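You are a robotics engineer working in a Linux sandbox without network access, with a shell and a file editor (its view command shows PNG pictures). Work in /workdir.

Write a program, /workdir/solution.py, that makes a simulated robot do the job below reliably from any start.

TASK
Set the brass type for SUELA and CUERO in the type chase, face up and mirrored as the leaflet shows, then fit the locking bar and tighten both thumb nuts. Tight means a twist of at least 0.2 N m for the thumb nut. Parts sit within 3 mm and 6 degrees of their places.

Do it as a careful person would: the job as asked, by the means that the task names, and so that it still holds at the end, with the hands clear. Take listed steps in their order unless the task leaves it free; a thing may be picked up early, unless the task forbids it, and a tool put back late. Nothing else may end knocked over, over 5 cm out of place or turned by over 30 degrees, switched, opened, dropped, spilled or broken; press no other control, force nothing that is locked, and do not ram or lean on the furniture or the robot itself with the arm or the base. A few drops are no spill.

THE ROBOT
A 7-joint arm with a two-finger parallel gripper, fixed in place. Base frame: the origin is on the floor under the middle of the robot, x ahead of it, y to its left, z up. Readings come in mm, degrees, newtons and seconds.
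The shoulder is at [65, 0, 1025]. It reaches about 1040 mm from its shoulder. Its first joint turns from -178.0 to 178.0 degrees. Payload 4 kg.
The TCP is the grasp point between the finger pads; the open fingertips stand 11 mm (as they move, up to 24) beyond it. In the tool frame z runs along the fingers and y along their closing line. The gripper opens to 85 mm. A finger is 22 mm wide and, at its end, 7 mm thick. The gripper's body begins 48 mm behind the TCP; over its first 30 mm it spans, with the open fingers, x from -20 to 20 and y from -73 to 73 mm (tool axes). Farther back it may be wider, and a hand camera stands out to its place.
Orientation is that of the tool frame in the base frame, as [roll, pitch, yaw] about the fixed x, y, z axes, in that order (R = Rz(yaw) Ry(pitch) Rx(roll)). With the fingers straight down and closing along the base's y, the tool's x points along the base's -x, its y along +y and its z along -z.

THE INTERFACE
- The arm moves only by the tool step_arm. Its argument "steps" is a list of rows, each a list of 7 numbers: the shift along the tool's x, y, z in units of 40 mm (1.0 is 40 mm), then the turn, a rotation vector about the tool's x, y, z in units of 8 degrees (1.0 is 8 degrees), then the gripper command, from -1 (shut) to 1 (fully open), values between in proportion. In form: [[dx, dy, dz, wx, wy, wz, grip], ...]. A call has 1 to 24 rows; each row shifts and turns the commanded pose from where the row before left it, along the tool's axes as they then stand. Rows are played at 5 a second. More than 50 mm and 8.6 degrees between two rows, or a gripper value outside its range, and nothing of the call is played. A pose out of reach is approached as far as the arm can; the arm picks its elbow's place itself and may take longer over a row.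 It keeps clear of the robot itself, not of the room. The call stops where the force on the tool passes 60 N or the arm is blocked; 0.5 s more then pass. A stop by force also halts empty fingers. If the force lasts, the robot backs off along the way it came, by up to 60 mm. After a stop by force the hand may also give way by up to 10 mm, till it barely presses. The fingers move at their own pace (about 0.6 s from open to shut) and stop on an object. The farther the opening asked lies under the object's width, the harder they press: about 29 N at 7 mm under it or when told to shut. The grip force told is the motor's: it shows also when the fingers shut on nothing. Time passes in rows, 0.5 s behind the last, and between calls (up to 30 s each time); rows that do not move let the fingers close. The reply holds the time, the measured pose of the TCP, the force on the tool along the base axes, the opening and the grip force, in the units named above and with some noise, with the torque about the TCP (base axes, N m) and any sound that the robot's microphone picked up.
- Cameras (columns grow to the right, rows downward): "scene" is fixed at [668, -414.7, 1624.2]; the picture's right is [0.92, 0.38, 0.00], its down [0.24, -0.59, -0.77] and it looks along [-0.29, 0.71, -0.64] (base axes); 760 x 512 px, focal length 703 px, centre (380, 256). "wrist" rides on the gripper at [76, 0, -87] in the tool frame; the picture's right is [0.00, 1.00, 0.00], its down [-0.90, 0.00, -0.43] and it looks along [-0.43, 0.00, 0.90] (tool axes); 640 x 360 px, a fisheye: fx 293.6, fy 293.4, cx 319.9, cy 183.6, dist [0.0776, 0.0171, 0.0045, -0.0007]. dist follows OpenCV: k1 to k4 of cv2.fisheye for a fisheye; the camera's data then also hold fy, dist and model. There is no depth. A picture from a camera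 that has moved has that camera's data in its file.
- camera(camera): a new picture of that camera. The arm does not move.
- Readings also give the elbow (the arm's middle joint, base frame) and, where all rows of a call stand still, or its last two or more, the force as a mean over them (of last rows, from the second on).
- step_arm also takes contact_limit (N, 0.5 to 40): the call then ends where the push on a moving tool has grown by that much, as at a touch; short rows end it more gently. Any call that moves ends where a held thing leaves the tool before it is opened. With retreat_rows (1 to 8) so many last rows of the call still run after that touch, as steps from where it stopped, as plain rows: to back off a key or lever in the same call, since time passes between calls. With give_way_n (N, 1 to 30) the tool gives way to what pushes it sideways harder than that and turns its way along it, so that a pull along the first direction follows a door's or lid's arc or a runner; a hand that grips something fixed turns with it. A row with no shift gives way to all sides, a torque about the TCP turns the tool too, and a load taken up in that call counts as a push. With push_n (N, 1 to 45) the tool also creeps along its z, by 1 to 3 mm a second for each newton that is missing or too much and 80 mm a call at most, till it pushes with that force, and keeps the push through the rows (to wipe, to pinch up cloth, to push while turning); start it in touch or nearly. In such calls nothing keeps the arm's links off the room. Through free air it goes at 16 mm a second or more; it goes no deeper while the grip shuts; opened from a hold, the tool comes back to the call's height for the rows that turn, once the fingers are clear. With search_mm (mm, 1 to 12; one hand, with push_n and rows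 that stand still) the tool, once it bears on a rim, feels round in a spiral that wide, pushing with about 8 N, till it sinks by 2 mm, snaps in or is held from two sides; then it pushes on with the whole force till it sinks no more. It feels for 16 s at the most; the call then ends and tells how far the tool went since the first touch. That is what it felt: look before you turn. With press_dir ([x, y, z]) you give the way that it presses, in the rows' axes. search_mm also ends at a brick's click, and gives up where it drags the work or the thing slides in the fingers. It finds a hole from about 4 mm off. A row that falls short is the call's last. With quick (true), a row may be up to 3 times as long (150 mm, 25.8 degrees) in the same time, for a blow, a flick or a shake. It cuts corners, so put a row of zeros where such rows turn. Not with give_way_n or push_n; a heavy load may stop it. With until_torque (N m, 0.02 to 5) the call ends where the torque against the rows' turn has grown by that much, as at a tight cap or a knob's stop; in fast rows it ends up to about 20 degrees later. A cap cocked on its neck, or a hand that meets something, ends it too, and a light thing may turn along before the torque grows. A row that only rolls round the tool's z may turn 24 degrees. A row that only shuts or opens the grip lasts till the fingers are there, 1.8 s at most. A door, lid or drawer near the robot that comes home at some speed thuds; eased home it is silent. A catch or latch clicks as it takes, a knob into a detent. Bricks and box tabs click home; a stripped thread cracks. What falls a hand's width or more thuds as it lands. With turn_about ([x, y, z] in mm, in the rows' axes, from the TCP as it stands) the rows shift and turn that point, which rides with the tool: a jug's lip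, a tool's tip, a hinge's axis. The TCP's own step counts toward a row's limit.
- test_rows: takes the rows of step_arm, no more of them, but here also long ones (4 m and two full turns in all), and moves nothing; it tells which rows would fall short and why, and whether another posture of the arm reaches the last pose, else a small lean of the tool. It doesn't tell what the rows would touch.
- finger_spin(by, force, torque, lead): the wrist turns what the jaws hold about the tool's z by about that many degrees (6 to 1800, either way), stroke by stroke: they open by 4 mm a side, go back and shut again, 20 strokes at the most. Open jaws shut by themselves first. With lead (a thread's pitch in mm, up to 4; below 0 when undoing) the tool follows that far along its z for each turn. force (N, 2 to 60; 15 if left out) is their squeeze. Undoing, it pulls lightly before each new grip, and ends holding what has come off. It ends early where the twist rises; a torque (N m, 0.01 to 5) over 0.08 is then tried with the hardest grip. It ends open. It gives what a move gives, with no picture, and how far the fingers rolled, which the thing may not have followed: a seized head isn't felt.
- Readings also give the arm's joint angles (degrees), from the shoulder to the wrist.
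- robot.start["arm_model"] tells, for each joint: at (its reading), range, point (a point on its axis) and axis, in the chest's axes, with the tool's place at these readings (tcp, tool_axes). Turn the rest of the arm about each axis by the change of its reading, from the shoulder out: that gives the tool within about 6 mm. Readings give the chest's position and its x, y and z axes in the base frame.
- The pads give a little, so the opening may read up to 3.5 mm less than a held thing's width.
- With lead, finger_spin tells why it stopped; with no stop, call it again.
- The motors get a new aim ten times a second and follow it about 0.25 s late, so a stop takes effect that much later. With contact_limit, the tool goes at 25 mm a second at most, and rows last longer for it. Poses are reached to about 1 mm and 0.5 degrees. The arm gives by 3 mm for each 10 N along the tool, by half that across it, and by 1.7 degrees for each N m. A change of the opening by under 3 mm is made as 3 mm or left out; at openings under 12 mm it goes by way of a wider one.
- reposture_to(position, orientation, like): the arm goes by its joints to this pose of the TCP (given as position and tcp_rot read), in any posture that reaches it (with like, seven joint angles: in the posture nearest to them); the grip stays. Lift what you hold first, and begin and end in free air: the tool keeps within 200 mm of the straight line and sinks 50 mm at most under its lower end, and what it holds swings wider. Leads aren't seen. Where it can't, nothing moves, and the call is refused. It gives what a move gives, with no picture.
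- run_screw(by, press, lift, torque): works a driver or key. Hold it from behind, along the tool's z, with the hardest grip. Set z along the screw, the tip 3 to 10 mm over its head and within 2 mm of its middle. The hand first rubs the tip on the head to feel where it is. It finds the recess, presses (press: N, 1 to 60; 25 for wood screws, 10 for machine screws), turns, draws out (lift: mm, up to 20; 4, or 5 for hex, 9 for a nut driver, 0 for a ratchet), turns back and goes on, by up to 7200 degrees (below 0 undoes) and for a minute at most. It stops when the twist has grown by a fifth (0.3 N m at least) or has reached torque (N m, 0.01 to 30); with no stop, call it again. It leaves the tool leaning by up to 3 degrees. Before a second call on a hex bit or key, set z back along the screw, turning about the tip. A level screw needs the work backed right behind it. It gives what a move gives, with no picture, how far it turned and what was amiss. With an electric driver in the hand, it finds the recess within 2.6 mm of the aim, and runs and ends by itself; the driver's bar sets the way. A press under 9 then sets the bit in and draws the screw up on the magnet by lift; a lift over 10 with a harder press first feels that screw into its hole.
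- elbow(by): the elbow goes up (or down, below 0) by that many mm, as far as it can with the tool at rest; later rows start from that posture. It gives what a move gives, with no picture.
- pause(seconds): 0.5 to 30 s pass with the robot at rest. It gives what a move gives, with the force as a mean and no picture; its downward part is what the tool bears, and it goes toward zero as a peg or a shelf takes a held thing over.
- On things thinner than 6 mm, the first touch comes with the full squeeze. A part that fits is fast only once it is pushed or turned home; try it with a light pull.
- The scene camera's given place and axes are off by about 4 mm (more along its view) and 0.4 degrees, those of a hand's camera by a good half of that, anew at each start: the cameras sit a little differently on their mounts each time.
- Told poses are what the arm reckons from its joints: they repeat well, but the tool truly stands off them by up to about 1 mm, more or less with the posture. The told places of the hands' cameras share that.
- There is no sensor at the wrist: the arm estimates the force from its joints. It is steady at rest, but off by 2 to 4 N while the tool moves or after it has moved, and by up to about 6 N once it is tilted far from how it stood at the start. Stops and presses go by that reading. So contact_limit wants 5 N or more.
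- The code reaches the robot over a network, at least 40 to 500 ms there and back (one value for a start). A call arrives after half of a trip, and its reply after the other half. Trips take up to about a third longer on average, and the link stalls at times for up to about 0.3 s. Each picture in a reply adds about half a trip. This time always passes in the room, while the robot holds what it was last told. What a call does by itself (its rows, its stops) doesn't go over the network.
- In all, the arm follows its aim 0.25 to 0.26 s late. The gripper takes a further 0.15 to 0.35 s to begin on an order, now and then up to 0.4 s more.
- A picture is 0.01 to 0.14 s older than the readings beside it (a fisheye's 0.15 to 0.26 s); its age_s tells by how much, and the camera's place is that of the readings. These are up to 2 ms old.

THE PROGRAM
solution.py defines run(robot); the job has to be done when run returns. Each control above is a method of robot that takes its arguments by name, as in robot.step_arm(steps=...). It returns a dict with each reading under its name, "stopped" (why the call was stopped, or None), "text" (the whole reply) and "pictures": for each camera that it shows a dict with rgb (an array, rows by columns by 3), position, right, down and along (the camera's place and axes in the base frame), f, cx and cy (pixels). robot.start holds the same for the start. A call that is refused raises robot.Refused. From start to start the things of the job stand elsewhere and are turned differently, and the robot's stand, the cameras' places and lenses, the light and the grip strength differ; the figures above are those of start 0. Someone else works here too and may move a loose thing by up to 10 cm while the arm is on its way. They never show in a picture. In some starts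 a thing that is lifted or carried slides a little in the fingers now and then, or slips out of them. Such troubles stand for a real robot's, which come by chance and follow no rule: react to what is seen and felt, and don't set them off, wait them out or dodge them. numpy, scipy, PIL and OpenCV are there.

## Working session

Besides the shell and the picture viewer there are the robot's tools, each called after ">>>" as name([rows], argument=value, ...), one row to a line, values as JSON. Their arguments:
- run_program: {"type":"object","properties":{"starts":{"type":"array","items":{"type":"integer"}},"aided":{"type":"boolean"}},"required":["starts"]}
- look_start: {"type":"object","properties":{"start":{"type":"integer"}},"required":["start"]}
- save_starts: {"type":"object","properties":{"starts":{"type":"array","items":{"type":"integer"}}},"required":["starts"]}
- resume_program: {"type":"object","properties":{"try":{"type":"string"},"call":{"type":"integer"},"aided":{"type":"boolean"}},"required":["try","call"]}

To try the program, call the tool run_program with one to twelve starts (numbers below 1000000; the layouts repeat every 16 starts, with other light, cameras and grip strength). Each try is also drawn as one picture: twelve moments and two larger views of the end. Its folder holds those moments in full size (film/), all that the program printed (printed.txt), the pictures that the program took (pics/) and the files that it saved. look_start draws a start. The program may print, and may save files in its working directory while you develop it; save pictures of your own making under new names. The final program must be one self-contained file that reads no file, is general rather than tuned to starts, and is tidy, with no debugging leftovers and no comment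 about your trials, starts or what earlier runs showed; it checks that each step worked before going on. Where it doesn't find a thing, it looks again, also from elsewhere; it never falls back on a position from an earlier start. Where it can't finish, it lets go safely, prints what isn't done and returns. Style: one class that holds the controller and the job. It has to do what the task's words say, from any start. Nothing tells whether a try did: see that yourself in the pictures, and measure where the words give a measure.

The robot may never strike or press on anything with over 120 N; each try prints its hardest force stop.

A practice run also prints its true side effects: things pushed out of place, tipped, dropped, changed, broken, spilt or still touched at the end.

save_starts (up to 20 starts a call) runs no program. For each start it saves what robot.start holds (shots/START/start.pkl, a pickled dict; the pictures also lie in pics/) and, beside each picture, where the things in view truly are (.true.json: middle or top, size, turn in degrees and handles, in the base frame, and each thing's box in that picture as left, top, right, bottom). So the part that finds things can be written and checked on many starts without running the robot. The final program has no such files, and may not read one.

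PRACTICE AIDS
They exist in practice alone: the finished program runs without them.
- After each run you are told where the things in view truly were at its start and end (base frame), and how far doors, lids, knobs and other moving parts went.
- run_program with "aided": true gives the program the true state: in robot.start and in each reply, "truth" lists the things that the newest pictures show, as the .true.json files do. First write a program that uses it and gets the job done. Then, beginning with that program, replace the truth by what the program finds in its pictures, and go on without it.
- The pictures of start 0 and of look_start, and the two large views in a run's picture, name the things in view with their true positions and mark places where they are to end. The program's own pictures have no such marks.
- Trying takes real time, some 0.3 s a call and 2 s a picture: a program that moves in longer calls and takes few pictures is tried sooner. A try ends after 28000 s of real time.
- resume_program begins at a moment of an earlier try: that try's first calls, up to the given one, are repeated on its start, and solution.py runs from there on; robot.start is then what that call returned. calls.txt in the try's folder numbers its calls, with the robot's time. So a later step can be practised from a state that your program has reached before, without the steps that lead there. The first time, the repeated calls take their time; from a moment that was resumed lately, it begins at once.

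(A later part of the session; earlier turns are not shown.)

```bash
cd /workdir; sed -n 1,520p src/main.py
```

```text
"""Set SUELA and CUERO in the type chase, fit the locking bar and tighten both thumb nuts.

Lengths are in mm and angles in degrees. A thing is a record with its kind, the middle p of its
body and its axes R in the base frame. The chase's x runs along its rows, its y away from its handle.
"""
import itertools
from collections import Counter
from types import SimpleNamespace as Record

import cv2
import numpy as np
from scipy import ndimage
from scipy.optimize import least_squares
from scipy.spatial.transform import Rotation
from scipy.special import ndtr

X, Y, Z = np.eye(3)

# The robot.
SHOULDER = np.array([65., 0., 1025.])
UPPER_ARM, FOREARM = 421, 314
TOOL_LENGTH = 310           # from the wrist's middle to the TCP
REACH = 718                 # from the shoulder to the wrist's middle
TIP = 24                    # from the TCP to the tips of nearly shut fingers
# Points on a finger as it opens and shuts: how far outside the thing gripped, and how far behind the tip.
FINGER = [(0, 0), (6, 0), (11.5, 0), (17.5, 6), (0, 12), (9, 12), (17.5, 14), (18, 24), (22, 36), (36, 48), (36, 64)]
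# Points between the pads, 2 mm apart each way along them and in three layers across the grip.
PADS = np.array(list(itertools.product(range(-10, 11, 2), (-.3, 0, .3), range(TIP - 19, TIP, 2))))
LEAST_HOLD, FIRM_HOLD = 25, 70  # square millimetres of a thing between the pads
BENCH_GUESS = 740           # where the search for the bench's height begins
MOUNT_LEEWAY = [6, 6, 6, .7, .7, .7]    # how far the wrist camera may sit off its told place and axes
CARRY = 92                  # height of the TCP over the bench on its ways
PITCHES = (0, 20, 28, 36, 44, 50, 55, -35)  # at which the hand still clears the bench

# The chase and its parts.
ROWS = [Record(word="SUELA", y=19., half=40.5), Record(word="CUERO", y=-19., half=41.9)]
POCKET_HALF_WIDTH, POCKET_DEPTH = 10.55, 7.
STUD_X, STUD_HEIGHT = 80., 22.
WIDTH = dict(S=15, U=17, E=14, L=13, A=19, C=16, R=16, O=18, M=20, T=13)
SIZE = {kind: np.array(size, float) for kind, size in dict(
    {char: (width, 20, 23) for char, width in WIDTH.items()},
    chase=(200, 80, 19), bar=(186, 16, 9), nut=(26, 26, 15)).items()}
RELIEF, STROKE = 1.5, 1.52  # height and half width of a letter's raised stroke
LEAST_CONTRAST = .22        # of the stroke against the ground of the face; a blank side has less
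GLARE = 200                 # brightness from which the bar's top may no longer show against a white bench
COLLAR = 6                  # how far a thumb nut's collar stands out under its disc
PARTS = Counter([*"SUELA", *"CUERO", "bar", "nut", "nut"])
THREAD = 1.                 # how far a thumb nut sinks in a turn
TWIST, MOST_TWIST = .22, .4  # N m that a thumb nut has to resist, and at which the hand stops driving it

CORNERS = np.array(list(itertools.product((-.5, .5), repeat=3)))
SIDES = Rotation.from_rotvec([0 * X, 90 * X, 180 * X, -90 * X, 90 * Y, -90 * Y], degrees=True).as_matrix()
# The ways in which a fit may move a thing, as rows of a shift and a turn.
ON_LEVEL, AT_ANY_LEVEL = np.eye(6)[[0, 1, 5]], np.eye(6)[[0, 1, 2, 5]]


def turn(axis, degrees):
    return Rotation.from_rotvec(np.multiply(axis, degrees), degrees=True).as_matrix()


def turn_between(first, second):
    return Rotation.from_matrix(first.T @ second).as_rotvec(degrees=True)


def bearing(vector):
    return np.degrees(np.arctan2(vector[1], vector[0]))


def wrap(degrees):
    return (degrees + 180) % 360 - 180


def unit(vector):
    return vector / np.linalg.norm(vector, axis=-1, keepdims=True)


def at_height(point, z):
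    return np.array([point[0], point[1], z])


def brass(tint):
    """How brass-like log colours are: about 0.5 for brass, 0.2 for wood, 0 for grey or green."""
    red, green, blue = np.moveaxis(tint, -1, 0)
    return green - blue - np.maximum(.5 * (red - green), 1.2 * (green - red))


def hand_axes(heading, pitch=0, roll=0):
    """Fingers down and the camera toward the heading; a pitch swings the fingertips that way."""
    return turn(Z, heading) @ turn(Y, -pitch) @ turn(X, 180 + roll)


def lattice(half, pitch):
    ticks = np.arange(-round(half / pitch), round(half / pitch) + 1) * pitch
    x, y = np.meshgrid(ticks, ticks)
    return np.stack([x, y, 0 * x], -1)


def ring(radius, count):
    angles = np.arange(count) * 2 * np.pi / count
    return radius * np.column_stack([np.cos(angles), np.sin(angles), 0 * angles])


def arc(x, y, a, b, start, end):
    angles = np.radians(np.linspace(start, end, 40))
    return list(zip(x + a * np.cos(angles), y + b * np.sin(angles)))


STROKES = {
    "S": [arc(0, 3.5, 4.7, 3.5, 26, 270) + arc(0, -3.5, 4.7, 3.5, 90, -154)],
    "U": [[(-5.8, 7)] + arc(0, -1.9, 5.8, 5.1, 180, 360) + [(5.8, 7)]],
    "E": [[(4.3, 7), (-4.3, 7), (-4.3, -7), (4.3, -7)], [(-4.3, 0), (2.2, 0)]],
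    "L": [[(-3.9, 7), (-3.9, -7), (3.9, -7)]],
    "A": [[(-6.6, -6.9), (0, 6.9), (6.6, -6.9)], [(-4.5, -2.7), (4.5, -2.7)]],
    "C": [arc(.9, 0, 6, 7, 46, 314)],
    "R": [[(-5.1, -7), (-5.1, 7)] + arc(0, 3.2, 5.1, 3.8, 90, -90) + [(-5.1, -.6)], [(0, -.6), (5.1, -7)]],
    "O": [arc(0, 0, 6.2, 7, 0, 360)],
    "M": [[(-7.5, -7), (-7.5, 7), (0, -2.6), (7.5, 7), (7.5, -7)]],
    "T": [[(-3.4, 7), (3.4, 7)], [(0, 7), (0, -7)]],
}


class TypeSetter:
    """The arm's controller, its eyes and the job. A step that fails raises RuntimeError."""

    def __init__(self, robot):
        self.robot = robot
        self.gap = 85.
        self.held = None            # the thing in the fingers, with its pose in the tool frame
        self.read(robot.start, anew=True)
        self.eye = (robot.start["pictures"]["wrist"]["position"] - self.p) @ self.R
        self.mount = np.zeros(6)    # shift and turn of the wrist camera from its told place
        self.level = BENCH_GUESS
        self.chase = None
        self.map_middle, self.back, self.depth = SHOULDER, X, np.inf    # the open bench ends that far back
        self.loose = []             # parts that stand about on the bench
        self.fitted = []            # parts in the chase, with their poses in its frame
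        self.mirages = []           # parts seen or suspected from afar that a close look did not bear out
        self.unseated = []          # letters that were last in the chase, but not as they should be
        self.missed = []            # grasps that came to nothing
        self.handled = False        # whether any part has been in the fingers
        self.white = {}
        self.random = np.random.default_rng(0)
        self.glyphs = {char: self.draw_glyph(strokes) for char, strokes in STROKES.items()}
        self.outlines = self.draw_outlines()
        self.solids = {kind: self.draw_solid(kind) for kind in SIZE}

    # ------------------------------------------------------------------ the arm

    def read(self, reply, anew=False):
        """Take in a reply; anew, the commanded pose is taken to be the measured one."""
        self.reply = reply
        self.p = np.array(reply["position"], float)
        self.R = Rotation.from_euler("xyz", reply["tcp_rot"], degrees=True).as_matrix()
        if anew or np.linalg.norm(self.p - self.aim) > 4:
            self.aim, self.aim_R = self.p, self.R
        else:
            self.aim = self.aim + .2 * (self.p - self.aim)
            self.aim_R = self.aim_R @ turn(turn_between(self.aim_R, self.R), .5)
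        if self.held and reply["opening"] < (self.held.width - 4 if self.held.final else 5):
            kind, self.held = self.held.kind, None
            raise RuntimeError(f"{kind} slipped out of the fingers")

    def play(self, path, **options):
        """Go through the poses of a path; tell whether a touch ended the move."""
        for first in range(0, len(path), 24):
            rows = []
            for p, R in path[first:first + 24]:
                rows.append(np.r_[(p - self.aim) @ self.aim_R / 40, turn_between(self.aim_R, R) / 8,
                                  self.gap / 42.5 - 1].tolist())
                self.aim, self.aim_R = p, R
            reply = self.robot.step_arm(steps=rows, **options)
            self.read(reply, anew=bool(reply["stopped"]) or "push_n" in options)
            if reply["stopped"]:
                if not options:
                    raise RuntimeError(reply["stopped"])
                return True
        return False

    def glide(self, p, R=None, step=None, **options):
        """Go straight to a pose."""
        start, start_R = self.aim, self.aim_R
        spin = turn_between(start_R, start_R if R is None else R)
        step = step or (25 if self.held else 45)
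        count = int(np.ceil(max(np.linalg.norm(p - start) / step, np.linalg.norm(spin) / 7, 1)))
        return self.play([(start + (p - start) * share, start_R @ turn(spin, share))
                          for share in np.arange(1, count + 1) / count], **options)

    def feel(self, p, R=None, step=1.5, limit=6):
        """Creep to a pose; tell whether the tool touched something on its way."""
        return self.glide(p, R, step, contact_limit=limit)

    def roll(self, degrees, step=22, **options):
        """Roll the hand about its fingers."""
        angles = np.linspace(0, degrees, 2 + int(abs(degrees) / step))[1:]
        return self.play([(self.aim, self.aim_R @ turn(Z, angle)) for angle in angles], **options)

    def grip(self, gap):
        self.gap = gap
        self.play([(self.aim, self.aim_R)])

    def rise(self):
        if self.aim[2] < self.level + CARRY - 2:
            self.glide(at_height(self.aim, self.level + CARRY), step=15)

    @staticmethod
    def wrist(p, R):
        """The wrist's place from the shoulder, and the hand's heading from the arm's plane, at a pose."""
        arm = p - TOOL_LENGTH * R[:, 2] - SHOULDER
        return arm, wrap(bearing(R[:, 0]) - bearing(arm))

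    def reachable(self, p, R):
        """Whether the arm spans a pose, and a leaning hand keeps the last joint off its stops."""
        arm, twist = self.wrist(at_height(p, max(p[2], self.level + CARRY)), R)
        span = np.linalg.norm(arm)
        if span > REACH or np.hypot(*arm[:2]) < 255 or abs(twist) > 163:
            return False
        droop = np.arccos((span ** 2 + FOREARM ** 2 - UPPER_ARM ** 2) / (2 * span * FOREARM)) - np.arcsin(arm[2] / span)
        forearm = np.cos(droop) * unit(at_height(arm, 0)) - np.sin(droop) * Z
        return R[2, 2] < -.9 or max(abs(twist) + 15, abs(bearing(forearm @ R))) < 140

    def travel(self, p, R):
        """Go to a pose over the tops of things; the hand turns at the end that is nearer to the robot."""
        self.rise()
        over = at_height(p, max(p[2], self.level + CARRY))
        (arm, twist), (goal_arm, goal_twist) = self.wrist(self.aim, self.aim_R), self.wrist(over, R)
        joints = self.reply["joint angles"]
        awkward = abs(joints[2]) > 25 or joints[1] < -10
        if abs(goal_twist - twist) > 20 or awkward and np.linalg.norm(goal_arm - arm) > 70:
            hub = min(arm, goal_arm, key=lambda a: np.hypot(*a[:2]))
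            azimuth = bearing(hub)
            hub = at_height(SHOULDER + hub * min(1, 620 / np.hypot(*hub[:2])), max(over[2], self.aim[2]))
            self.glide(hub, hand_axes(azimuth + twist))
            angles = Rotation.from_matrix(hand_axes(azimuth + goal_twist)).as_euler("xyz", degrees=True)
            like = [float(azimuth), 30, 0, 90, 0, 60, float(goal_twist)]
            try:
                reply = self.robot.reposture_to(position=hub.tolist(), orientation=angles.tolist(), like=like)
                self.read(reply, anew=True)
            except self.robot.Refused:
                self.play([(hub, hand_axes(azimuth + step))
                           for step in np.linspace(twist, goal_twist, 2 + int(abs(goal_twist - twist) / 7))])
        self.glide(over, R)
        if p[2] < over[2] - 1:
            self.glide(p, R, step=15)
        if np.linalg.norm(self.p - p) > 6 or np.linalg.norm(turn_between(self.R, R)) > 4:
            raise RuntimeError("the arm fell short of its goal")

    # ------------------------------------------------------------------ pictures

    def make_view(self, picture, name):
        """A picture with its camera, and the boxes that hide things in it."""
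        gap, tip = self.reply["opening"], TIP - 13 * (self.reply["opening"] / 85) ** 3
        fingers = [(self.p + self.R @ [0, side * (gap / 2 + reach), tip - back - 40], self.R, np.array(size))
                   for side in (-1, 1) for reach, back, size in ((4, 0, (22, 8, 80)), (18, 24, (28, 36, 80)))]
        view = Record(name=name, rgb=np.asarray(picture["rgb"], np.float32), dist=picture.get("dist"),
                      told=self.p + self.R @ self.eye if name == "wrist" else np.array(picture["position"], float),
                      told_R=np.column_stack([picture["right"], picture["down"], picture["along"]]),
                      focal=np.array([picture["f"], picture.get("fy", picture["f"])]),
                      middle=np.array([picture["cx"], picture["cy"]]), fingers=fingers)
        return self.mounted(view, self.mount if name == "wrist" else np.zeros(6))

    @staticmethod
    def mounted(view, mount):
        view.p, view.R = view.told + view.told_R @ mount[:3], view.told_R @ turn(mount[3:], 1)
        return view

    def look(self, name="wrist"):
        self.read(self.robot.pause(seconds=.5))
        return self.make_view(self.robot.camera(camera=name)["pictures"][name], name)

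    @staticmethod
    def project(view, points):
        local = (points - view.p) @ view.R
        if view.dist is None:
            return view.middle + view.focal * local[..., :2] / np.maximum(local[..., 2:], 1)
        radius = np.hypot(local[..., :1], local[..., 1:2]) + 1e-9
        angle = np.arctan2(radius, local[..., 2:])
        bent = angle * np.polyval([*view.dist[::-1], 1], angle ** 2)
        return view.middle + view.focal * local[..., :2] * bent / radius

    def sample(self, view, points):
        """The colours at a grid of points; NaN outside the picture."""
        pixels = self.project(view, points).astype(np.float32)
        return cv2.remap(view.rgb, pixels, None, cv2.INTER_LINEAR, borderValue=(np.nan,) * 3)

    @staticmethod
    def hidden(view, points, boxes, margin=1.5):
        """Which points lie behind any of the boxes (middle, axes, size)."""
        behind = np.zeros(points.shape[:-1], bool)
        for p, R, size in boxes:
            eye, rays, half = (view.p - p) @ R, (points - view.p) @ R + 1e-9, size / 2 + margin
            ends = np.stack([(-half - eye) / rays, (half - eye) / rays])
            behind |= ends.min(0).max(-1) < np.minimum(ends.max(0).min(-1), 1)
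        return behind

    def tint(self, view, points):
        """Log colours at a grid of points, relative to the bare bench; unseen points are black."""
        colours = cv2.GaussianBlur(np.nan_to_num(self.sample(view, points)), (0, 0), .8)
        if view.name not in self.white:
            offsets = lattice(170, 5)
            radius = np.linalg.norm(offsets, axis=-1)
            around = self.sample(view, at_height(self.chase.p, self.level) + offsets)[(radius > 110) & (radius < 170)]
            self.white[view.name] = np.nanmedian(around, 0)
        return np.log((colours + 3) / (self.white[view.name] + 3))

    # ------------------------------------------------------------------ the bench

    def map_cells(self):
        return at_height(self.map_middle, self.level) + lattice(520, 2.5)

    def bare_bench(self, view):
        """Where on the map the picture shows bare bench."""
        tint = self.tint(view, self.map_cells())
        light = tint.mean(2)
        hue = np.linalg.norm(cv2.GaussianBlur(tint - light[..., None], (0, 0), 1.5), axis=2)
        rough = cv2.morphologyEx(light, cv2.MORPH_GRADIENT, np.ones((3, 3)))
        bare = ndimage.binary_opening((abs(light) < .5) & (hue < .04) & (rough < .08), np.ones((3, 3)))
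        labels, count = ndimage.label(bare)
        return labels == 1 + np.argmax(np.bincount(labels.ravel(), minlength=count + 2)[1:])

    def map_bench(self, view):
        """Add a picture to the map that tells how far a place lies off the open bench."""
        self.bench = self.bench | self.bare_bench(view)
        near = ndimage.binary_fill_holes(ndimage.distance_transform_edt(~self.bench) < 20)
        self.off_bench = 2.5 * ndimage.distance_transform_edt(ndimage.distance_transform_edt(near) < 20)
        cells = lattice(520, 2.5)
        behind, aside = cells @ self.back, cells @ np.cross(self.back, Z)
        self.depth = behind[(self.off_bench > 0) & (behind > 60) & (abs(aside) < 160)].min(initial=400)

    def on_map(self, chart, points):
        cells = (np.atleast_2d(points) - self.map_middle + 520) / 2.5
        return ndimage.map_coordinates(chart, [cells[:, 1], cells[:, 0]], order=1, mode="nearest")

    def overhang(self, points):
        """How far points reach over whatever stands behind the work."""
        return (points - self.map_middle) @ self.back - self.depth

    # ------------------------------------------------------------------ chase, bar and nuts: by their outlines

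    @staticmethod
    def draw_outlines():
        """Per kind, rows of: a point on a top edge, its outward normal and the depth of the wall under it."""
        def box(y, half_x, half_y, outward, wall, corner):
            for side in (-1, 1):
                for x in np.linspace(corner - half_x, half_x - corner, int(half_x / 3.5)):
                    yield x, y + side * half_y, 0, side * outward, wall
                for across in np.linspace(corner - half_y, half_y - corner, max(4, int(half_y / 3))):
                    yield side * half_x, y + across, side * outward, 0, wall

        def circle(x, radius, outward, wall, count):
            for cos, sin, _ in ring(1, count):
                yield x + radius * cos, radius * sin, outward * cos, outward * sin, wall

        edges = dict(
            chase=[box(0, 100, 40, 1, 18, 8)] + [box(r.y, r.half, POCKET_HALF_WIDTH, -1, 6, 4) for r in ROWS],
            bar=[box(0, 93, 8, 1, 9, 4)] + [circle(x, 4.2, -1, 9, 10) for x in (-STUD_X, STUD_X)],
            nut=[circle(0, 12.8, 1, 15, 28), circle(0, 3.3, -1, 15, 8)])
        return {kind: np.insert([row for part in parts for row in part], [2, 4], [SIZE[kind][2] / 2, 0], axis=1)
                for kind, parts in edges.items()}

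    def search_outline(self, view, kind, middle, half, count=1, pitch=2.):
        """The likeliest poses of a chase, bar or nut on the bench round a place."""
        height = SIZE[kind][2]
        grid = at_height(middle, self.level + height) + lattice(half, pitch)
        colours = self.sample(view, grid)
        useful = np.isfinite(colours[..., 0])
        if kind == "bar":
            useful &= self.in_range(grid.reshape(-1, 3), 130).reshape(useful.shape)
        colours = np.log(cv2.GaussianBlur(np.nan_to_num(colours), (0, 0), .7) + 3)
        light = colours.mean(2)
        edges = np.tanh(np.hypot(*np.gradient(light)) / .05) * ndimage.binary_erosion(useful, iterations=4)
        stencil = lattice(130, pitch)
        x, y = stencil[..., 0], stencil[..., 1]
        offsets = stencil[..., None, :2] - self.outlines[kind][:, :2]
        normals = self.outlines[kind][:, 3:5]
        across, along = (offsets * normals).sum(-1), (offsets * normals[:, ::-1] * [1, -1]).sum(-1)
        drawing = (np.exp(-.5 * (across / pitch) ** 2) * (abs(along) < 4)).max(-1)
        if kind == "chase":
            red = np.clip(3 * (colours[..., 0] - colours[..., 1]) - .6, 0, 1)
            handle = 2. * ((abs(x) < 8) & (y < -55) & (y > -125))
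            layers, yaws, zones = [(edges, drawing), (red, handle)], range(0, 360, 3), [(abs(x) < 112) & (y < 52)]
        elif kind == "bar":
            # Each long side has to show by itself, or any seam or rim would pass for the bar.
            layers, yaws = [(edges, drawing)], range(0, 180, 2)
            zones = [(abs(x) < 103) & (abs(y - side) <= 9) for side in (-9, 9)]
        else:
            dark = np.clip(ndimage.percentile_filter(light, 70, int(50 / pitch)) - light, 0, .6)
            layers, yaws, zones = [(dark, 1. * (np.hypot(x, y) < 13))], [0], [np.hypot(x, y) < 24]

        def match(layer, pattern, zone, yaw):
            spin = cv2.getRotationMatrix2D((len(x) // 2,) * 2, -yaw, 1)
            kernel = cv2.warpAffine(np.float32((pattern - pattern[zone].mean()) * zone), spin, x.shape)
            return cv2.filter2D(np.float32(layer), -1, kernel, borderType=cv2.BORDER_CONSTANT)

        best, best_yaw = np.full(light.shape, -np.inf), np.zeros(light.shape)
        for yaw in yaws:
            score = np.min([sum(match(layer, pattern, zone, yaw) for layer, pattern in layers) for zone in zones], 0)
            best_yaw[score > best] = yaw
            best = np.maximum(best, score)
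        peaks = np.argwhere(best == ndimage.maximum_filter(best, int(25 / pitch)))
        peaks = sorted(map(tuple, peaks), key=lambda cell: -best[cell])[:count]
        return [Record(kind=kind, p=grid[cell] - height / 2 * Z, R=turn(Z, best_yaw[cell])) for cell in peaks]

    def find_edges(self, view, thing, reach, boxes):
        """Where a thing's edges lie in a picture, within reach pixels of where its pose puts them.

        Returns the pixels, the edges' normals there, which were found and which were in sight."""
        outline, up = self.outlines[thing.kind], thing.R[:, 2]
        points, normals = thing.p + outline[:, :3] @ thing.R.T, outline[:, 3:6] @ thing.R.T
        pixels = self.project(view, points)
        along = unit(self.project(view, points + np.cross(up, normals)) - pixels)
        across = along[:, ::-1] * [-1, 1]

        def offset(shift):
            return ((self.project(view, points + shift) - pixels) * across).sum(1, keepdims=True)

        across *= np.sign(offset(normals))
        bevel = offset(-.3 * normals)
        foot = np.maximum(np.maximum(offset(-outline[:, 6:] * up), offset(-.3 * up)), 0)
        steps = np.arange(-reach - 4, reach + 4.01, .25)
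        length = 1 if thing.kind == "nut" else 3
        spots = (pixels[:, None, None] + steps[:, None, None] * across[:, None, None]
                 + np.arange(-length, length + 1)[:, None] * along[:, None, None])
        profiles = ndimage.map_coordinates(view.rgb.mean(2), [spots[..., 1], spots[..., 0]], order=1, cval=np.nan)
        window = np.arange(-4, 4.01, .25)
        top, beyond = ndtr(bevel - window), ndtr(window - foot)
        shapes = np.linalg.qr(np.stack([top + .25 * (1 - top - beyond), beyond + 1e-3 * window], 2))[0]
        cuts = np.lib.stride_tricks.sliding_window_view(profiles.mean(2), len(window), axis=1)
        spread = cuts.var(2) * len(window)
        score = (spread - (cuts ** 2).sum(2) + ((cuts @ shapes) ** 2).sum(2)) / (spread + 9 * len(window))
        seen = np.isfinite(score).all(1) & ~self.hidden(view, points, view.fingers + boxes)
        score = np.nan_to_num(score)
        peak = score.argmax(1).clip(1, score.shape[1] - 2)
        before, best, after = (score[np.arange(len(peak)), peak + k] for k in (-1, 0, 1))
        shift = (peak + np.clip(.5 * (before - after) / (before - 2 * best + after - 1e-9), -1, 1)) * .25 - reach
        return pixels + shift[:, None] * across, across, seen & (best > .55) & (abs(shift) < reach - .3), seen

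    @staticmethod
    def shifted(thing, motion):
        return Record(kind=thing.kind, p=thing.p + motion[:3], R=turn(motion[3:], 1) @ thing.R)

    def fit_outline(self, views, thing, reaches=(6, 4, 2, 2), freedom=ON_LEVEL, boxes=(), calibrate=False):
        """Fit a thing's pose to its edges, and the camera's mount with it if asked.

        The result's score is the share of the edges in sight that lie where they should."""
        points, free = self.outlines[thing.kind][:, :3], len(freedom)
        values = np.r_[np.zeros(free), self.mount if calibrate else []]
        leeway = np.r_[np.full(free, 30), MOUNT_LEEWAY if calibrate else []]

        def misses(trial):
            posed = self.shifted(thing, trial[:free] @ freedom)
            placed = posed.p + points @ posed.R.T
            seeing = [self.mounted(view, trial[free:]) if calibrate else view for view in views]
            return np.concatenate([((self.project(view, placed) - pixels) * across).sum(1)[found]
                                   for view, (pixels, across, found, _) in zip(seeing, edges)])

        def costs(trial):
            miss, scale = misses(trial), .2 * reach
            return np.r_[np.sign(miss) * scale * np.sqrt(np.log1p((miss / scale) ** 2)), trial / leeway]

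        for reach in reaches:
            now = self.shifted(thing, values[:free] @ freedom)
            edges = [self.find_edges(view, now, reach, list(boxes)) for view in views]
            values = least_squares(costs, values, max_nfev=30).x
        result = self.shifted(thing, values[:free] @ freedom)
        result.score = (abs(misses(values)) < 1).sum() / max(sum(seen.sum() for *_, seen in edges), len(points) / 3)
        result.mount = values[free:]
        return result

    def bars_in_glare(self, views, middle, half):
        """Bars round a place whose edges are lost in glare: two dark holes in an otherwise white top."""
        grid = at_height(middle, self.level + SIZE["bar"][2]) + lattice(half, 1)
        light = np.max([np.nan_to_num(self.sample(view, grid)).mean(2) for view in views], 0)
        _, _, extents, cells = cv2.connectedComponentsWithStats(np.uint8(ndimage.black_tophat(light, 11) > 45))
        holes = np.insert(cells, 2, 0, axis=1)[(abs(extents[:, 2:4] - 8) < 4).all(1)]
        bars = []
        for one, other in itertools.combinations(holes, 2):
            if abs(np.linalg.norm(other - one) - 2 * STUD_X) < 2:
                top = np.vstack([one + ring(6.3, 16), np.linspace(one, other, 161)[7:-7], other + ring(6.3, 16)])
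                if ndimage.map_coordinates(light, top.T[[1, 0]], order=1).min() > GLARE:
                    bars.append(Record(kind="bar", p=grid[0, 0] + (one + other - SIZE["bar"] * Z) / 2,
                                       R=turn(Z, bearing(other - one)), score=.65, stands=True))
        return bars

    # ------------------------------------------------------------------ type: by a drawing of the block

    @staticmethod
    def draw_glyph(strokes):
        """The distance from the mirrored glyph's edge, ten cells to the millimetre."""
        sheet = np.full((301, 301), 255, np.uint8)
        lines = [np.int32(np.rint((np.array(stroke) * [-10, 10] + 150) * 8)) for stroke in strokes]
        cv2.polylines(sheet, lines, False, 0, shift=3)
        return cv2.distanceTransform(sheet, cv2.DIST_L2, cv2.DIST_MASK_PRECISE) / 10 - STROKE

    def glyph_distance(self, char, points):
        cells = [points[..., 1] * 10 + 150, points[..., 0] * 10 + 150]
        return ndimage.map_coordinates(self.glyphs[char], cells, order=1, mode="nearest")

    def draw_block(self, block, eye, axes, rays, blur):
        """How much of each ray falls on the stroke, its flank, the block's three near faces and the ground."""
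        def cover(corners):
            hull = corners[cv2.convexHull(np.float32(corners), returnPoints=False)[:, 0]]
            normals = (np.roll(hull, -1, 0) - hull)[:, ::-1] * [1, -1]
            normals /= np.linalg.norm(normals, axis=1, keepdims=True) + 1e-9
            return ndtr(((normals * hull).sum(1) - rays[:, :2] @ normals.T).min(1) / blur)

        size = SIZE[block.kind]
        corners = (block.p + (CORNERS * (size - RELIEF * Z) - RELIEF / 2 * Z) @ block.R.T - eye) @ axes
        corners = corners[:, :2] / corners[:, 2:] * rays[0, 2]
        eye, local = (eye - block.p) @ block.R, rays @ axes.T @ block.R
        facing = abs(eye) > size / 2
        body = cover(corners)
        faces = np.array([cover(corners[CORNERS[:, k] * eye[k] >= 0]) * facing[k] for k in range(3)])
        faces *= body / (faces.sum(0) + 1e-6)
        depths = [self.glyph_distance(block.kind, eye + local * (size[2] / 2 - down - eye[2]) / local[:, 2:])
                  for down in (0, RELIEF / 2, RELIEF)]
        stroke, raised = (ndtr(-depth / blur) * (eye[2] > size[2] / 2) for depth in (depths[0], np.min(depths, 0)))
        return np.column_stack([stroke, raised - stroke, *(faces * (1 - raised)), (1 - body) * (1 - raised)])

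    def fit_blocks(self, view, guesses, freedom=ON_LEVEL * [1, 1, 1, 4, 4, 4], boxes=(), face_only=False):
        """Fit guessed blocks to the same patch of a picture, each region with a free colour; the best comes first."""
```

```bash
cd /workdir; sed -n 520,1000p src/main.py
```

```text
        """Fit guessed blocks to the same patch of a picture, each region with a free colour; the best comes first."""
        if not guesses:
            return []
        middle = np.mean([guess.p for guess in guesses], 0)
        distance, forward = np.linalg.norm(middle - view.p), unit(middle - view.p)
        right = unit(np.cross(view.R[:, 1], forward))
        axes = np.column_stack([right, np.cross(forward, right), forward])
        pixel = distance / view.focal[0]
        rays = lattice(24, max(pixel, .5)) + distance * Z
        colours, rays = self.sample(view, view.p + rays @ axes.T).reshape(-1, 3), rays.reshape(-1, 3)
        drawings = np.array([self.draw_block(guess, view.p, axes, rays, 2) for guess in guesses])
        inside = drawings[..., [0, 1, 4]].sum(2).max(0) > .5 if face_only else drawings[..., 5].min(0) < .93
        use = inside & np.isfinite(colours[:, 0])
        use &= ~self.hidden(view, view.p + rays @ axes.T, view.fingers + list(boxes), .8)
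        if use.sum() < .6 * inside.sum():
            return []
        rays, colours = rays[use], np.sqrt(colours[use] + 4)
        mean = colours.mean(0)
        spread = np.linalg.norm(colours - mean)
        colours = (colours - mean) / spread

        def misses(block):
            regions = self.draw_block(block, view.p, axes, rays, max(.95 * pixel, .35))
            regions = np.c_[regions, regions[:, :1] * rays[:, :2] / 10, regions[:, 5:] * rays[:, :2] / 10]
            shades = np.linalg.solve(regions.T @ regions + .5 * np.eye(10), regions.T @ colours)
            miss = (colours - regions @ shades).ravel()
            block.score, block.contrast = 1 - miss @ miss, np.mean(spread * (shades[0] - shades[4]) / mean)
            return miss

        def descend(block):
            miss = misses(block)
            for _ in range(10):
                slopes = np.column_stack([(misses(self.shifted(block, .1 * way)) - miss) / .1 for way in freedom])
                step = -np.linalg.lstsq(slopes, miss, rcond=None)[0].clip(-1.5, 1.5)
                for stride in (2, 1, .4):
                    trial = self.shifted(block, stride * step @ freedom)
                    trial_miss = misses(trial)
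                    if trial.score > block.score:
                        block, miss = trial, trial_miss
                        break
                if block is not trial or abs(step).max() < .02:
                    break
            return block

        return sorted((descend(self.shifted(guess, np.zeros(6))) for guess in guesses), key=lambda b: -b.score)

    def guess_type(self, view, spot, radius):
        """Rough poses of the letters that an upright block near a spot may be."""
        grid, face, best = lattice(12 + radius, .7), lattice(9.8, .7), {}
        stencils = {char: np.float32(ndtr(-self.glyph_distance(char, face[:, abs(face[0, :, 0]) <= width / 2]) / .7))
                    for char, width in WIDTH.items()}
        for yaw in range(0, 360, 6):
            R = turn(Z, yaw)
            red, _, blue = np.nan_to_num(self.sample(view, spot + grid @ R.T)).transpose(2, 0, 1)
            for (cue, patch), char in itertools.product(enumerate((blue, red - .75 * blue)), WIDTH):
                _, score, _, cell = cv2.minMaxLoc(cv2.matchTemplate(patch, stencils[char], cv2.TM_CCOEFF_NORMED))
                if (cue, char) not in best or score > best[cue, char].score:
                    top = spot + R @ grid[tuple(np.add(cell[::-1], np.array(stencils[char].shape) // 2))]
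                    best[cue, char] = Record(kind=char, p=top - SIZE[char][2] / 2 * Z, R=R, score=score)
        guesses = []
        for guess in sorted(best.values(), key=lambda guess: -guess.score):
            if len(guesses) < 6 and not any(guess.kind == other.kind and np.linalg.norm(guess.p - other.p) < 2
                                            and guess.R[:, 0] @ other.R[:, 0] > .95 for other in guesses):
                guesses.append(guess)
        for char, swing in (("O", 90), ("A", 120), ("A", -120)):
            guesses += [self.shifted(guess, np.r_[0, 0, 0, 0, 0, swing]) for guess in guesses if guess.kind == char][:1]
        return guesses

    def read_type(self, view, spot, radius=9, expected=()):
        """The upright letter whose face lies near a spot, or None; an expected letter wins a near tie."""
        fits = self.fit_blocks(view, self.guess_type(view, spot, radius) + list(expected))
        faces = self.fit_blocks(view, fits, face_only=True)
        faces.sort(key=lambda fit: -fit.score - .03 * any(fit.kind == block.kind for block in expected))
        fits = self.fit_blocks(view, faces[:1])
        faces = self.fit_blocks(view, fits, face_only=True)
        if not faces or faces[0].contrast < LEAST_CONTRAST:
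            return None
        block = fits[0]
        block.score = (block.score + faces[0].score) / 2
        outline = self.rate([view], [self.slopes(view, block.kind)], block.kind, block.p[None], block.R[None])[0]
        return block if block.score > .65 and outline > 30 else None

    def brass_spots(self, view, middle, half):
        """The faces of the brass-coloured blocks that may stand round a place."""
        grid = at_height(middle, self.level + 7) + lattice(half, 1.5)
        tint = self.tint(view, grid)
        shade = cv2.GaussianBlur(np.float32(np.clip(brass(tint), 0, .6) * (tint[..., 0] > -1.7)), (0, 0), 4)
        shade = ndimage.white_tophat(shade, 27)
        return grid[(shade == ndimage.maximum_filter(shade, 11)) & (shade > .06)] + (SIZE["S"][2] - 7) * Z

    # ------------------------------------------------------------------ parts in any pose: by their silhouettes

    @staticmethod
    def draw_solid(kind):
        """Pieces of a part's edges, as rows of: middle, stretch, and the normals of the faces left and right."""
        top = SIZE[kind][2] / 2
        prisms = [(CORNERS[[0, 4, 6, 2]] * SIZE[kind] * [1, 1, 0], -top, top)]
        if kind == "nut":
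            prisms = [(ring(13, 14), COLLAR - top, top), (ring(6.2, 6), -top, COLLAR - top)]
        pieces = []
        for corners, low, high in prisms:
            sides = np.roll(corners, -1, 0) - corners
            normals = unit(np.cross(sides, Z))
            for corner, side, normal, before in zip(corners, sides, normals, np.roll(normals, 1, 0)):
                for z, edge, left, right in ((high, side, Z, normal), (low, side, normal, -Z),
                                             (low, (high - low) * Z, before, normal)):
                    count = max(1, round(np.linalg.norm(edge) / (8 if kind == "bar" else 4.5)))
                    pieces += [(corner + z * Z + edge * (k + .5) / count, edge / count, left, right)
                               for k in range(count)]
        return np.array(pieces)

    def slopes(self, view, kind, boxes=()):
        """Per pixel, the slope toward a kind's colour and the run of any edge; blank where known things are."""
        mask = np.ones(view.rgb.shape[:2], np.uint8)
        if kind not in WIDTH:
            cells = self.map_cells()
            near_chase = (abs((cells - self.in_chase(0, -35, 0)) @ self.chase.R) < [125, 105, 30]).all(-1)
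            floor = ndimage.binary_erosion(self.bench | near_chase, iterations=2)
            borders = cv2.findContours(np.uint8(floor), cv2.RETR_LIST, cv2.CHAIN_APPROX_NONE)[0]
            mask = cv2.fillPoly(0 * mask, [np.int32(self.project(view, cells[line[:, 0, 1], line[:, 0, 0]]))
                                           for line in borders], 1)
            outline = self.outlines["chase"]
            points = np.vstack([outline[:, :3], outline[:, :3] - outline[:, 6:] * Z])
            along = 4 * np.tile(np.cross(outline[:, 3:6], Z), (2, 1))
            dashes = self.chase.p + np.stack([points - along, points + along], 1) @ self.chase.R.T
            cv2.polylines(mask, np.int32(np.rint(self.project(view, dashes))), False, 0, 3)
            boxes = [*boxes, self.handle()]
        for p, R, size in view.fingers + list(boxes):
            cv2.fillConvexPoly(mask, cv2.convexHull(np.int32(self.project(view, p + (CORNERS * (size + 2)) @ R.T))), 0)
        tint = np.log((cv2.GaussianBlur(view.rgb, (0, 0), .7) + 12) / (self.white[view.name] + 12))
        light, layers = tint.mean(2), []
        colour = brass(tint) if kind in WIDTH else -light * (kind == "nut")
        for layer, scale, power in ((colour, .08, 1), (light, .04, 2)):
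            down, right = np.gradient(layer)
            strength, angle = np.tanh(np.hypot(right, down) / scale) * mask, power * np.arctan2(down, right)
            layers += [strength * np.cos(angle), strength * np.sin(angle)]
        return np.float32(np.dstack(layers))

    def floor(self, points):
        """The height of what is known to be at some points: the bench, the chase or a part in it."""
        x, y, _ = np.moveaxis(np.float32((points - self.chase.p) @ self.chase.R), -1, 0)
        length, width, thickness = SIZE["chase"]
        tops = [(0, 0, length / 2, width / 2, thickness)]
        tops += [(0, row.y, row.half, POCKET_HALF_WIDTH, thickness - POCKET_DEPTH) for row in ROWS]
        tops += [(*part.p[:2], *SIZE[part.kind][:2] / 2, part.p[2] + (thickness + SIZE[part.kind][2]) / 2)
                 for part in self.fitted]
        height = np.zeros(x.shape)
        for middle_x, middle_y, half_x, half_y, top in tops:
            height[(abs(x - middle_x) < half_x) & (abs(y - middle_y) < half_y)] = top
        return self.level + height

    def rate(self, views, slopes, kind, p, R):
        """For many poses of a part, how many millimetres of its edges the pictures bear out.

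        A pose in which the part sinks into what is under it loses."""
        solid, total = self.solids[kind], 0
        points, stretch, left, right = (solid[:, k] @ R.transpose(0, 2, 1) for k in range(4))
        core = p[:, None] + .7 * points[:, ::2]
        sunk = np.clip(self.floor(core) - core[..., 2], 0, 4).mean(1)
        points, sharp = points + p[:, None], (solid[:, 2] * solid[:, 3]).sum(1) < .3
        for view, slope in zip(views, slopes):
            start, end = self.project(view, points - stretch / 2), self.project(view, points + stretch / 2)
            dx, dy = np.moveaxis(end - start, -1, 0)
            sx, sy, cos, sin = np.moveaxis(cv2.remap(slope, np.float32(start + end) / 2, None, cv2.INTER_LINEAR), -1, 0)
            one, other = (((view.p - points) * normal).sum(-1) > 0 for normal in (left, right))
            inward = (sx * dy - sy * dx) * (1. * one - other)
            lines = (cos * (dy ** 2 - dx ** 2) - 2 * sin * dx * dy) / (np.hypot(dx, dy) + 1e-6)
            lines *= np.where(sharp, one | other, one ^ other) * (1 if kind == "bar" else .3)
            total = total + (inward + lines).sum(1) * np.linalg.norm(view.p - p, axis=1) / view.focal[0]
        return total / len(views) - sunk * self.least_score(kind)

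    def scatter(self, kind, places):
        """Poses in which a part may have come to rest at some places."""
        count = len(places)
        angles = self.random.uniform(-180, 180, (count, 3)) * [1, .08 if kind == "bar" else .5, 1]
        heights = self.floor(places) + self.random.uniform(4, 40, count)
        return np.c_[places[:, :2], heights], Rotation.from_euler("xyz", angles, degrees=True).as_matrix()

    def search_pose(self, views, slopes, kind, spot):
        """The pose of a part near a spot that fits several views best, sought from coarse to fine."""
        p, R = self.scatter(kind, spot + self.random.normal(0, 16 if kind == "bar" else 6, (3000, 3)))
        levers = np.maximum(np.roll(SIZE[kind], 1), np.roll(SIZE[kind], 2)) / 3
        strides = np.maximum(SIZE[kind] / 25, 1)
        for blur, keep in ((6, 250), (4, 120), (2.5, 50), (1.5, 16), (.8, 4)):
            blurred = [cv2.GaussianBlur(slope, (0, 0), blur) for slope in slopes]
            score = self.rate(views, blurred, kind, p, R)
            for _ in range(14):
                best = np.argsort(-score)[:keep]
                p, R, score = p[best], R[best], score[best]
                copies = max(1, 200 // keep)
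                steps = self.random.normal(0, blur, (keep * copies, 6))
                steps *= self.random.uniform(.1, .5, (len(steps), 1)) * (self.random.random(steps.shape) < .6)
                trial_R = np.repeat(R, copies, 0) @ Rotation.from_rotvec(steps[:, 3:] / levers).as_matrix()
                trial_p = np.repeat(p, copies, 0) + np.einsum("nij,nj->ni", trial_R, steps[:, :3] * strides)
                trial = self.rate(views, blurred, kind, trial_p, trial_R)
                best = trial.reshape(keep, copies).argmax(1) + np.arange(keep) * copies
                better = trial[best] > score
                p[better], R[better], score[better] = (each[best[better]] for each in (trial_p, trial_R, trial))
        best = score.argmax()
        fit = Record(kind=kind, p=p[best], R=R[best], score=score[best], stands=False)
        if kind in WIDTH:
            fit.score *= self.brassiness(views, fit)
        elif kind == "bar":     # a seam runs on where a bar would end
            ends = fit.p + np.outer((-.5, .5), SIZE[kind][0] * fit.R[:, 0])
            fit.score -= max(0, self.rate(views, blurred, kind, ends, np.array([fit.R] * 2)).sum() - fit.score)
        return fit

    def brassiness(self, views, block):
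        """How brass-coloured a block's body is in most of the views that show it; about 1 for type."""
        points, shades = block.p + (np.vstack([.6 * CORNERS, .3 * CORNERS]) * SIZE[block.kind]) @ block.R.T, []
        for view in views:
            colours = self.sample(view, points[None])[0]
            seen = np.isfinite(colours[:, 0]) & ~self.hidden(view, points, view.fingers)
            if seen.any():
                shades.append(brass(np.log((colours[seen] + 6) / (self.white[view.name] + 6))).mean())
        return np.median(shades or 0) / .35

    def turn_to_face(self, views, block):
        """Give a block's z to the side that shows a glyph or, if none does, to the side least seen."""
        marks = []
        for side in SIDES:
            size, R = abs(side.T) @ SIZE[block.kind], block.R @ side
            view = max(views, key=lambda view: unit(view.p - block.p) @ R[:, 2])
            facing = unit(view.p - block.p) @ R[:, 2]
            points = block.p + (lattice(.36, .018) * size + (size[2] / 2 - .7) * Z) @ R.T
            red = np.log(cv2.GaussianBlur(self.sample(view, points)[..., 0], (0, 0), 1) + 10)
            pattern = np.nan_to_num((red - cv2.GaussianBlur(red, (0, 0), 8)).std()) * (facing > .15)
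            marks.append((max(pattern, .11), -facing))
        block.R = block.R @ SIDES[marks.index(max(marks))]

    # ------------------------------------------------------------------ finding the work

    def in_chase(self, x, y, over_plate):
        return self.chase.p + self.chase.R @ [x, y, SIZE["chase"][2] / 2 + over_plate]

    def handle(self):
        """The box of the chase's handle."""
        return self.in_chase(0, -84, -8), self.chase.R, np.array([20, 88, 22])

    def boxes(self):
        """The boxes of what is held and of the parts in the chase."""
        boxes = [(self.chase.p + self.chase.R @ part.p, self.chase.R, SIZE[part.kind]) for part in self.fitted]
        if self.held:
            boxes.append((self.p + self.R @ self.held.p, self.R @ self.held.R, SIZE[self.held.kind]))
        return boxes

    def along_rows(self, p):
        """The hand's axes along the chase's rows at a place, the nearer way round first."""
        ways = [hand_axes(bearing(self.chase.R[:, 0]) + flip) for flip in (0, 180)]
        twist = self.wrist(self.aim, self.aim_R)[1]
        return sorted(ways, key=lambda R: (abs(self.wrist(p, R)[1]) > 140, abs(self.wrist(p, R)[1] - twist)))

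    def within_reach(self, p):
        """The nearest place to p at its height that the upright hand reaches, clear of what stands behind the work."""
        p = p - max(0, self.overhang(p) + 25 - (p[2] - self.level - CARRY) / 2) * self.back
        arm = at_height(p - SHOULDER, 0)
        most = np.sqrt((REACH - 15) ** 2 - (p[2] + TOOL_LENGTH - SHOULDER[2]) ** 2)
        return at_height(SHOULDER + unit(arm) * np.clip(np.linalg.norm(arm), 300, most), p[2])

    def spot_chase(self, view):
        """The chase anywhere in a picture, or None."""
        middle = view.p + view.R[:, 2] * (self.level - view.p[2]) / view.R[2, 2]
        self.chase = self.chase or Record(p=middle, R=np.eye(3))
        fit = self.fit_outline([view], self.search_outline(view, "chase", middle, 450)[0], (6, 4, 3, 2))
        return fit if fit.score > .35 else None

    def find_chase(self):
        """Find the chase roughly; where the scene camera does not show it, look from elsewhere."""
        view = self.make_view(self.robot.start["pictures"]["scene"], "scene")
        found = self.spot_chase(view)
        for swing in (35, -70, 35):
            if found:
                break
            spin = turn(Z, swing)
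            self.travel(SHOULDER + spin @ (self.aim - SHOULDER), hand_axes(bearing(self.aim - SHOULDER) + swing))
            view = self.look("scene")
            found = self.spot_chase(view) or self.spot_chase(self.look())
        if not found:
            raise RuntimeError("the chase was not found")
        self.chase, self.map_middle, self.back, self.bench = found, found.p, found.R[:, 1], False
        self.map_bench(view)

    def chase_near(self, view, half, freedom):
        """The best fit of the chase round its last known place."""
        fits = [self.fit_outline([view], guess, (8, 6, 4, 2, 2), freedom, self.boxes()[len(self.fitted):])
                for guess in self.search_outline(view, "chase", self.chase.p, half, 2)]
        return max(fits, key=lambda fit: fit.score)

    def locate_chase(self, freedom=ON_LEVEL):
        """Look at the chase from well above, wherever it has got to."""
        for attempt in range(4):
            above = self.within_reach(self.in_chase(0, 0, 170))
            self.travel(above, self.along_rows(above)[attempt % 2])
            fit = self.chase_near(self.look(), 250, freedom)
            if fit.score > .35:
                self.chase = fit
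                return
            self.chase = self.spot_chase(self.look("scene")) or self.chase
        raise RuntimeError("the chase was not found again")

    def calibrate(self):
        """Feel the chase's height, then fit its pose and the wrist camera's mount to views from three sides."""
        self.mount = np.zeros(6)
        self.locate_chase(AT_ANY_LEVEL)
        twist, first = self.wrist(self.aim, self.aim_R)[1], bearing(self.aim_R[:, 0])
        views = []
        for swing, shift in ((0, (-45, 20)), (0, (25, -20)), (90, (-20, 30)), (180, (25, -20)), (180, (-45, 20))):
            R = hand_axes(first - np.sign(twist) * swing)
            self.travel(self.in_chase(0, 0, 78) + R[:, :2] @ shift, R)
            views.append(self.look())
        self.gap = 0
        self.travel(self.in_chase(0, 0, TIP + 22), R)
        if not self.feel(self.in_chase(0, 0, TIP - 22), limit=5):
            raise RuntimeError("the chase was not felt")
        self.level = self.p[2] - TIP - SIZE["chase"][2]
        self.rise()
        # A camera that sits off its place sees the chase shifted one way from one side, the other way from the other.
        one, other = (self.chase_near(view, 150, AT_ANY_LEVEL).p for view in (views[1], views[3]))
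        self.chase.p = at_height((one + other) / 2, self.level + SIZE["chase"][2] / 2)
        self.mount[:3] = (self.chase.p - one) @ views[1].told_R
        fit = self.fit_outline([self.mounted(view, self.mount) for view in views], self.chase, (8, 6, 4, 2, 2),
                               calibrate=True)
        if fit.score < .5:
            raise RuntimeError("the views of the chase disagree")
        self.chase, self.mount = fit, fit.mount

    def check_chase(self, view):
        """Bring the chase's pose up to date from a close view."""
        still, moved = (self.fit_outline([view], self.chase, reaches, boxes=self.boxes())
                        for reaches in ((2, 2), (6, 4, 2, 2)))
        fit = moved if moved.score > still.score + .05 else still
        if fit.score < .45:
            return False
        self.chase = fit
        return True

    def in_range(self, points, margin):
        """Which points lie on the bench or, in front of the leaflet, within a margin of it."""
        return self.on_map(self.off_bench, points) < np.where(self.overhang(points) < 0, margin, 25)

    def scan(self, view):
        """The parts that seem to stand about in a view from above; the plain ones show well and are on the bench."""
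        self.map_bench(view)
        middle, found = view.p + view.R[:, 2] * (self.level - view.p[2]) / view.R[2, 2], []
        for spot in self.brass_spots(view, middle, 380):
            if unit(view.p - spot)[2] > .62 and self.in_range(spot, 130):
                found += filter(None, [self.read_type(view, spot)])
        for kind, count in (("bar", 5), ("nut", 5)):
            fits = [self.fit_outline([view], guess, (4, 2, 2))
                    for guess in self.search_outline(view, kind, middle, 380, count)]
            found += [fit for fit in fits if fit.score > .5]
        found += self.bars_in_glare([view], middle, 380)
        for thing in found:
            thing.plain = thing.score > (.85 if thing.kind in WIDTH else .6) and self.in_range(thing.p, 25)[0]
            thing.stands, thing.sure, thing.clearness = True, False, thing.score + unit(view.p - thing.p)[2]
        misread = [thing for thing in self.mirages if thing.stands]
        return [thing for thing in found if self.in_range(thing.p, 130) and not self.among(thing, misread)
                and (abs((thing.p - self.chase.p) @ self.chase.R) > SIZE["chase"] / 2)[:2].any()]

    @staticmethod
    def among(thing, others, within=8):
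        return any(other.kind == thing.kind and np.linalg.norm(other.p - thing.p) < within for other in others)

    def survey(self, close):
        """Add to the list of loose parts, from places high over the bench or, closely, from more and lower ones."""
        self.rise()
        self.grip(85)
        # The camera looks back from the hand's heading: first toward the end of the bench that is harder to reach.
        R = sorted(self.along_rows(self.chase.p), key=lambda R: R[:, 0] @ (self.chase.p - SHOULDER))[close]
        way = np.sign(R[:, 0] @ self.chase.R[:, 0])
        places = [(way * x, 0) for x in (-270, -110, 50, 210)]
        if close:
            places = [(way * x, y) for y, order in ((-130, 1), (60, -1)) for x in range(-310, 260, 110)[::order]]
        views, found = [], list(self.loose)
        for x, y in places:
            self.travel(self.within_reach(at_height(self.in_chase(x, y, 0), self.level + (160 if close else 230))), R)
            views.append(self.look())
            found += self.scan(views[-1])
        self.loose = []
        for thing in sorted(found, key=lambda thing: (not thing.plain, -thing.clearness)):
            apart = all(np.linalg.norm(thing.p - other.p) > (60 if thing.kind == other.kind == "bar" else 14)
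                        for other in self.loose)
            if apart and (thing.plain or thing.kind in self.missing()):
                self.loose.append(thing)
        return views

    def missing(self):
        return PARTS - Counter(part.kind for part in self.loose + self.fitted)

    def known_boxes(self):
        """The boxes that the search for a missing part leaves out; the set type stays in, as it may lie on that."""
        nuts = [box for box, part in zip(self.boxes(), self.fitted) if part.kind == "nut"]
        return nuts + [(thing.p, thing.R, SIZE[thing.kind]) for thing in self.loose]

    def suspects(self, views):
        """Where the missing parts may lie, the likeliest first."""
        places = (self.map_middle + lattice(380, 7)).reshape(-1, 3)
        places, found = places[self.in_range(places, 60)], []
        for kind in {"C" if kind in WIDTH else kind for kind in self.missing()}:
            slopes = [self.slopes(view, kind, self.known_boxes()) for view in views]
            blurred = [cv2.GaussianBlur(slope, (0, 0), 4) for slope in slopes]
            score = np.max([self.rate(views, blurred, kind, *self.scatter(kind, places)) for _ in range(4)], 0)
            for _ in range(7):
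                spot = places[score.argmax()]
                score[np.linalg.norm(places - spot, axis=1) < 15 + SIZE[kind][0] / 3] = -np.inf
                fit = self.search_pose(views, slopes, kind, spot)
                found += [] if self.among(fit, found) else [fit]
        found = [fit for fit in found if fit.score > self.least_score(fit.kind) / 5]
        found.sort(key=lambda fit: (self.among(fit, self.mirages), -fit.score / self.least_score(fit.kind)))
        return [thing for thing in self.unseated if thing.kind in self.missing()] + found[:4]

    @staticmethod
    def least_score(kind):
        """How much of its silhouette a part shows in close views."""
        return {"bar": 190, "nut": 40}.get(kind, 28)

    def recognise(self, view, thing, expected=()):
        """What a close view shows at a standing thing's place, or None."""
        if thing.kind in WIDTH:
            return self.read_type(view, thing.p + SIZE[thing.kind][2] / 2 * Z, 12, expected)
        fits = [self.fit_outline([view], thing, (12, 8, 4, 2, 2))]
        if thing.kind == "bar":
            fits += self.bars_in_glare([view], thing.p, 110)
        return max((fit for fit in fits if fit.score > .5), key=lambda fit: fit.score, default=None)

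    def confirm(self, views, thing, least):
        """The standing part that so many views agree on near a thing's place, or None."""
        readings = sorted(filter(None, (self.recognise(view, thing) for view in views)), key=lambda seen: -seen.score)
        for seen in readings:
            places = [other.p for other in readings if self.among(other, [seen], 2.5)]
            if len(places) >= least:
                return Record(kind=seen.kind, p=np.mean(places, 0), R=seen.R, stands=True)
        return None

    def examine(self, thing):
        """See from four sides how a part lies near its supposed place; None if nothing like it is there."""
        self.rise()
        self.grip(85)
        views, way = [], np.sign(self.wrist(self.aim, self.aim_R)[1]) or 1
        for swing, side in ((90, -85), (90, 85), (-90, -85), (-90, 85)):
            R = hand_axes(bearing(thing.p - SHOULDER) + way * swing)
            self.travel(self.within_reach(at_height(thing.p + side * R[:, 1], self.level + CARRY)), R)
            views.append(self.look())
        if thing.stands and (standing := self.confirm(views, thing, 3)):
            return standing
        if thing.kind == "bar" and (bars := self.bars_in_glare(views, thing.p, 160)):
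            return bars[0]
        slopes = [self.slopes(view, thing.kind, self.known_boxes()) for view in views]
        shapes = ["L", "C", "A"] if thing.kind in WIDTH else [thing.kind]   # a narrow, a middling and a wide block
        fit = max((self.search_pose(views, slopes, kind, thing.p) for kind in shapes), key=lambda fit: fit.score)
        if fit.score < self.least_score(fit.kind) + 12 * (self.floor(fit.p) > self.level):  # set type lends edges
            return None
        if fit.kind in WIDTH:
            self.turn_to_face(views, fit)
            up = max([*fit.R.T, *-fit.R.T], key=lambda axis: axis[2])
            if up[2] > .99:     # a block that seems to lean so little lies flat
                fit.R = turn(np.cross(up, Z), np.degrees(1)) @ fit.R
        elif fit.kind == "bar" and fit.R[2, 2] < 0:
            fit.R = fit.R @ turn(X, 180)
        elif fit.kind == "nut" and abs(fit.R[2, 2]) > .9:
            # A flat nut's collar hardly shows, but the height of its disc tells whether the collar is under it.
            disc = fit.p + COLLAR / 2 * fit.R[:, 2]
            upright = disc[2] - self.floor(disc) > SIZE["nut"][2] / 2
            fit.R = np.eye(3) if disc[2] < self.level + SIZE["nut"][2] else fit.R
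            fit.R = fit.R @ turn(X, 180 * (upright != (fit.R[2, 2] > 0)))
            fit.p = disc - COLLAR / 2 * fit.R[:, 2]
        height = self.level + SIZE[fit.kind][2] / 2
        fit.stands = fit.R[2, 2] > .99 and abs(fit.R[2, 0]) * SIZE[fit.kind][0] < 5 and abs(fit.p[2] - height) < 3
        if fit.stands:
            fit.p, fit.R = at_height(fit.p, height), turn(Z, bearing(fit.R[:, 0]))
        return self.confirm(views, fit, 1) if fit.stands and fit.kind in WIDTH else fit

    # ------------------------------------------------------------------ taking and putting down

    def clearance(self, p, R, width, thing):
        """The least distance from the hand, as it opens and shuts round a thing, to all else."""
        finger = [(x, width / 2 + y, TIP - back) for x in (-11, -4, 4, 11) for y, back in FINGER]
        body = itertools.product((-42, -20, 0, 20, 42, 65, 92), (0, 20, 40), (-80, -105, -130))
        half = np.array([*finger, *body])
        points = p + np.vstack([half, half * [1, -1, 1]]) @ R.T
        boxes = [(other.p, other.R, SIZE[other.kind]) for other in self.loose + [self.chase] if other is not thing]
```

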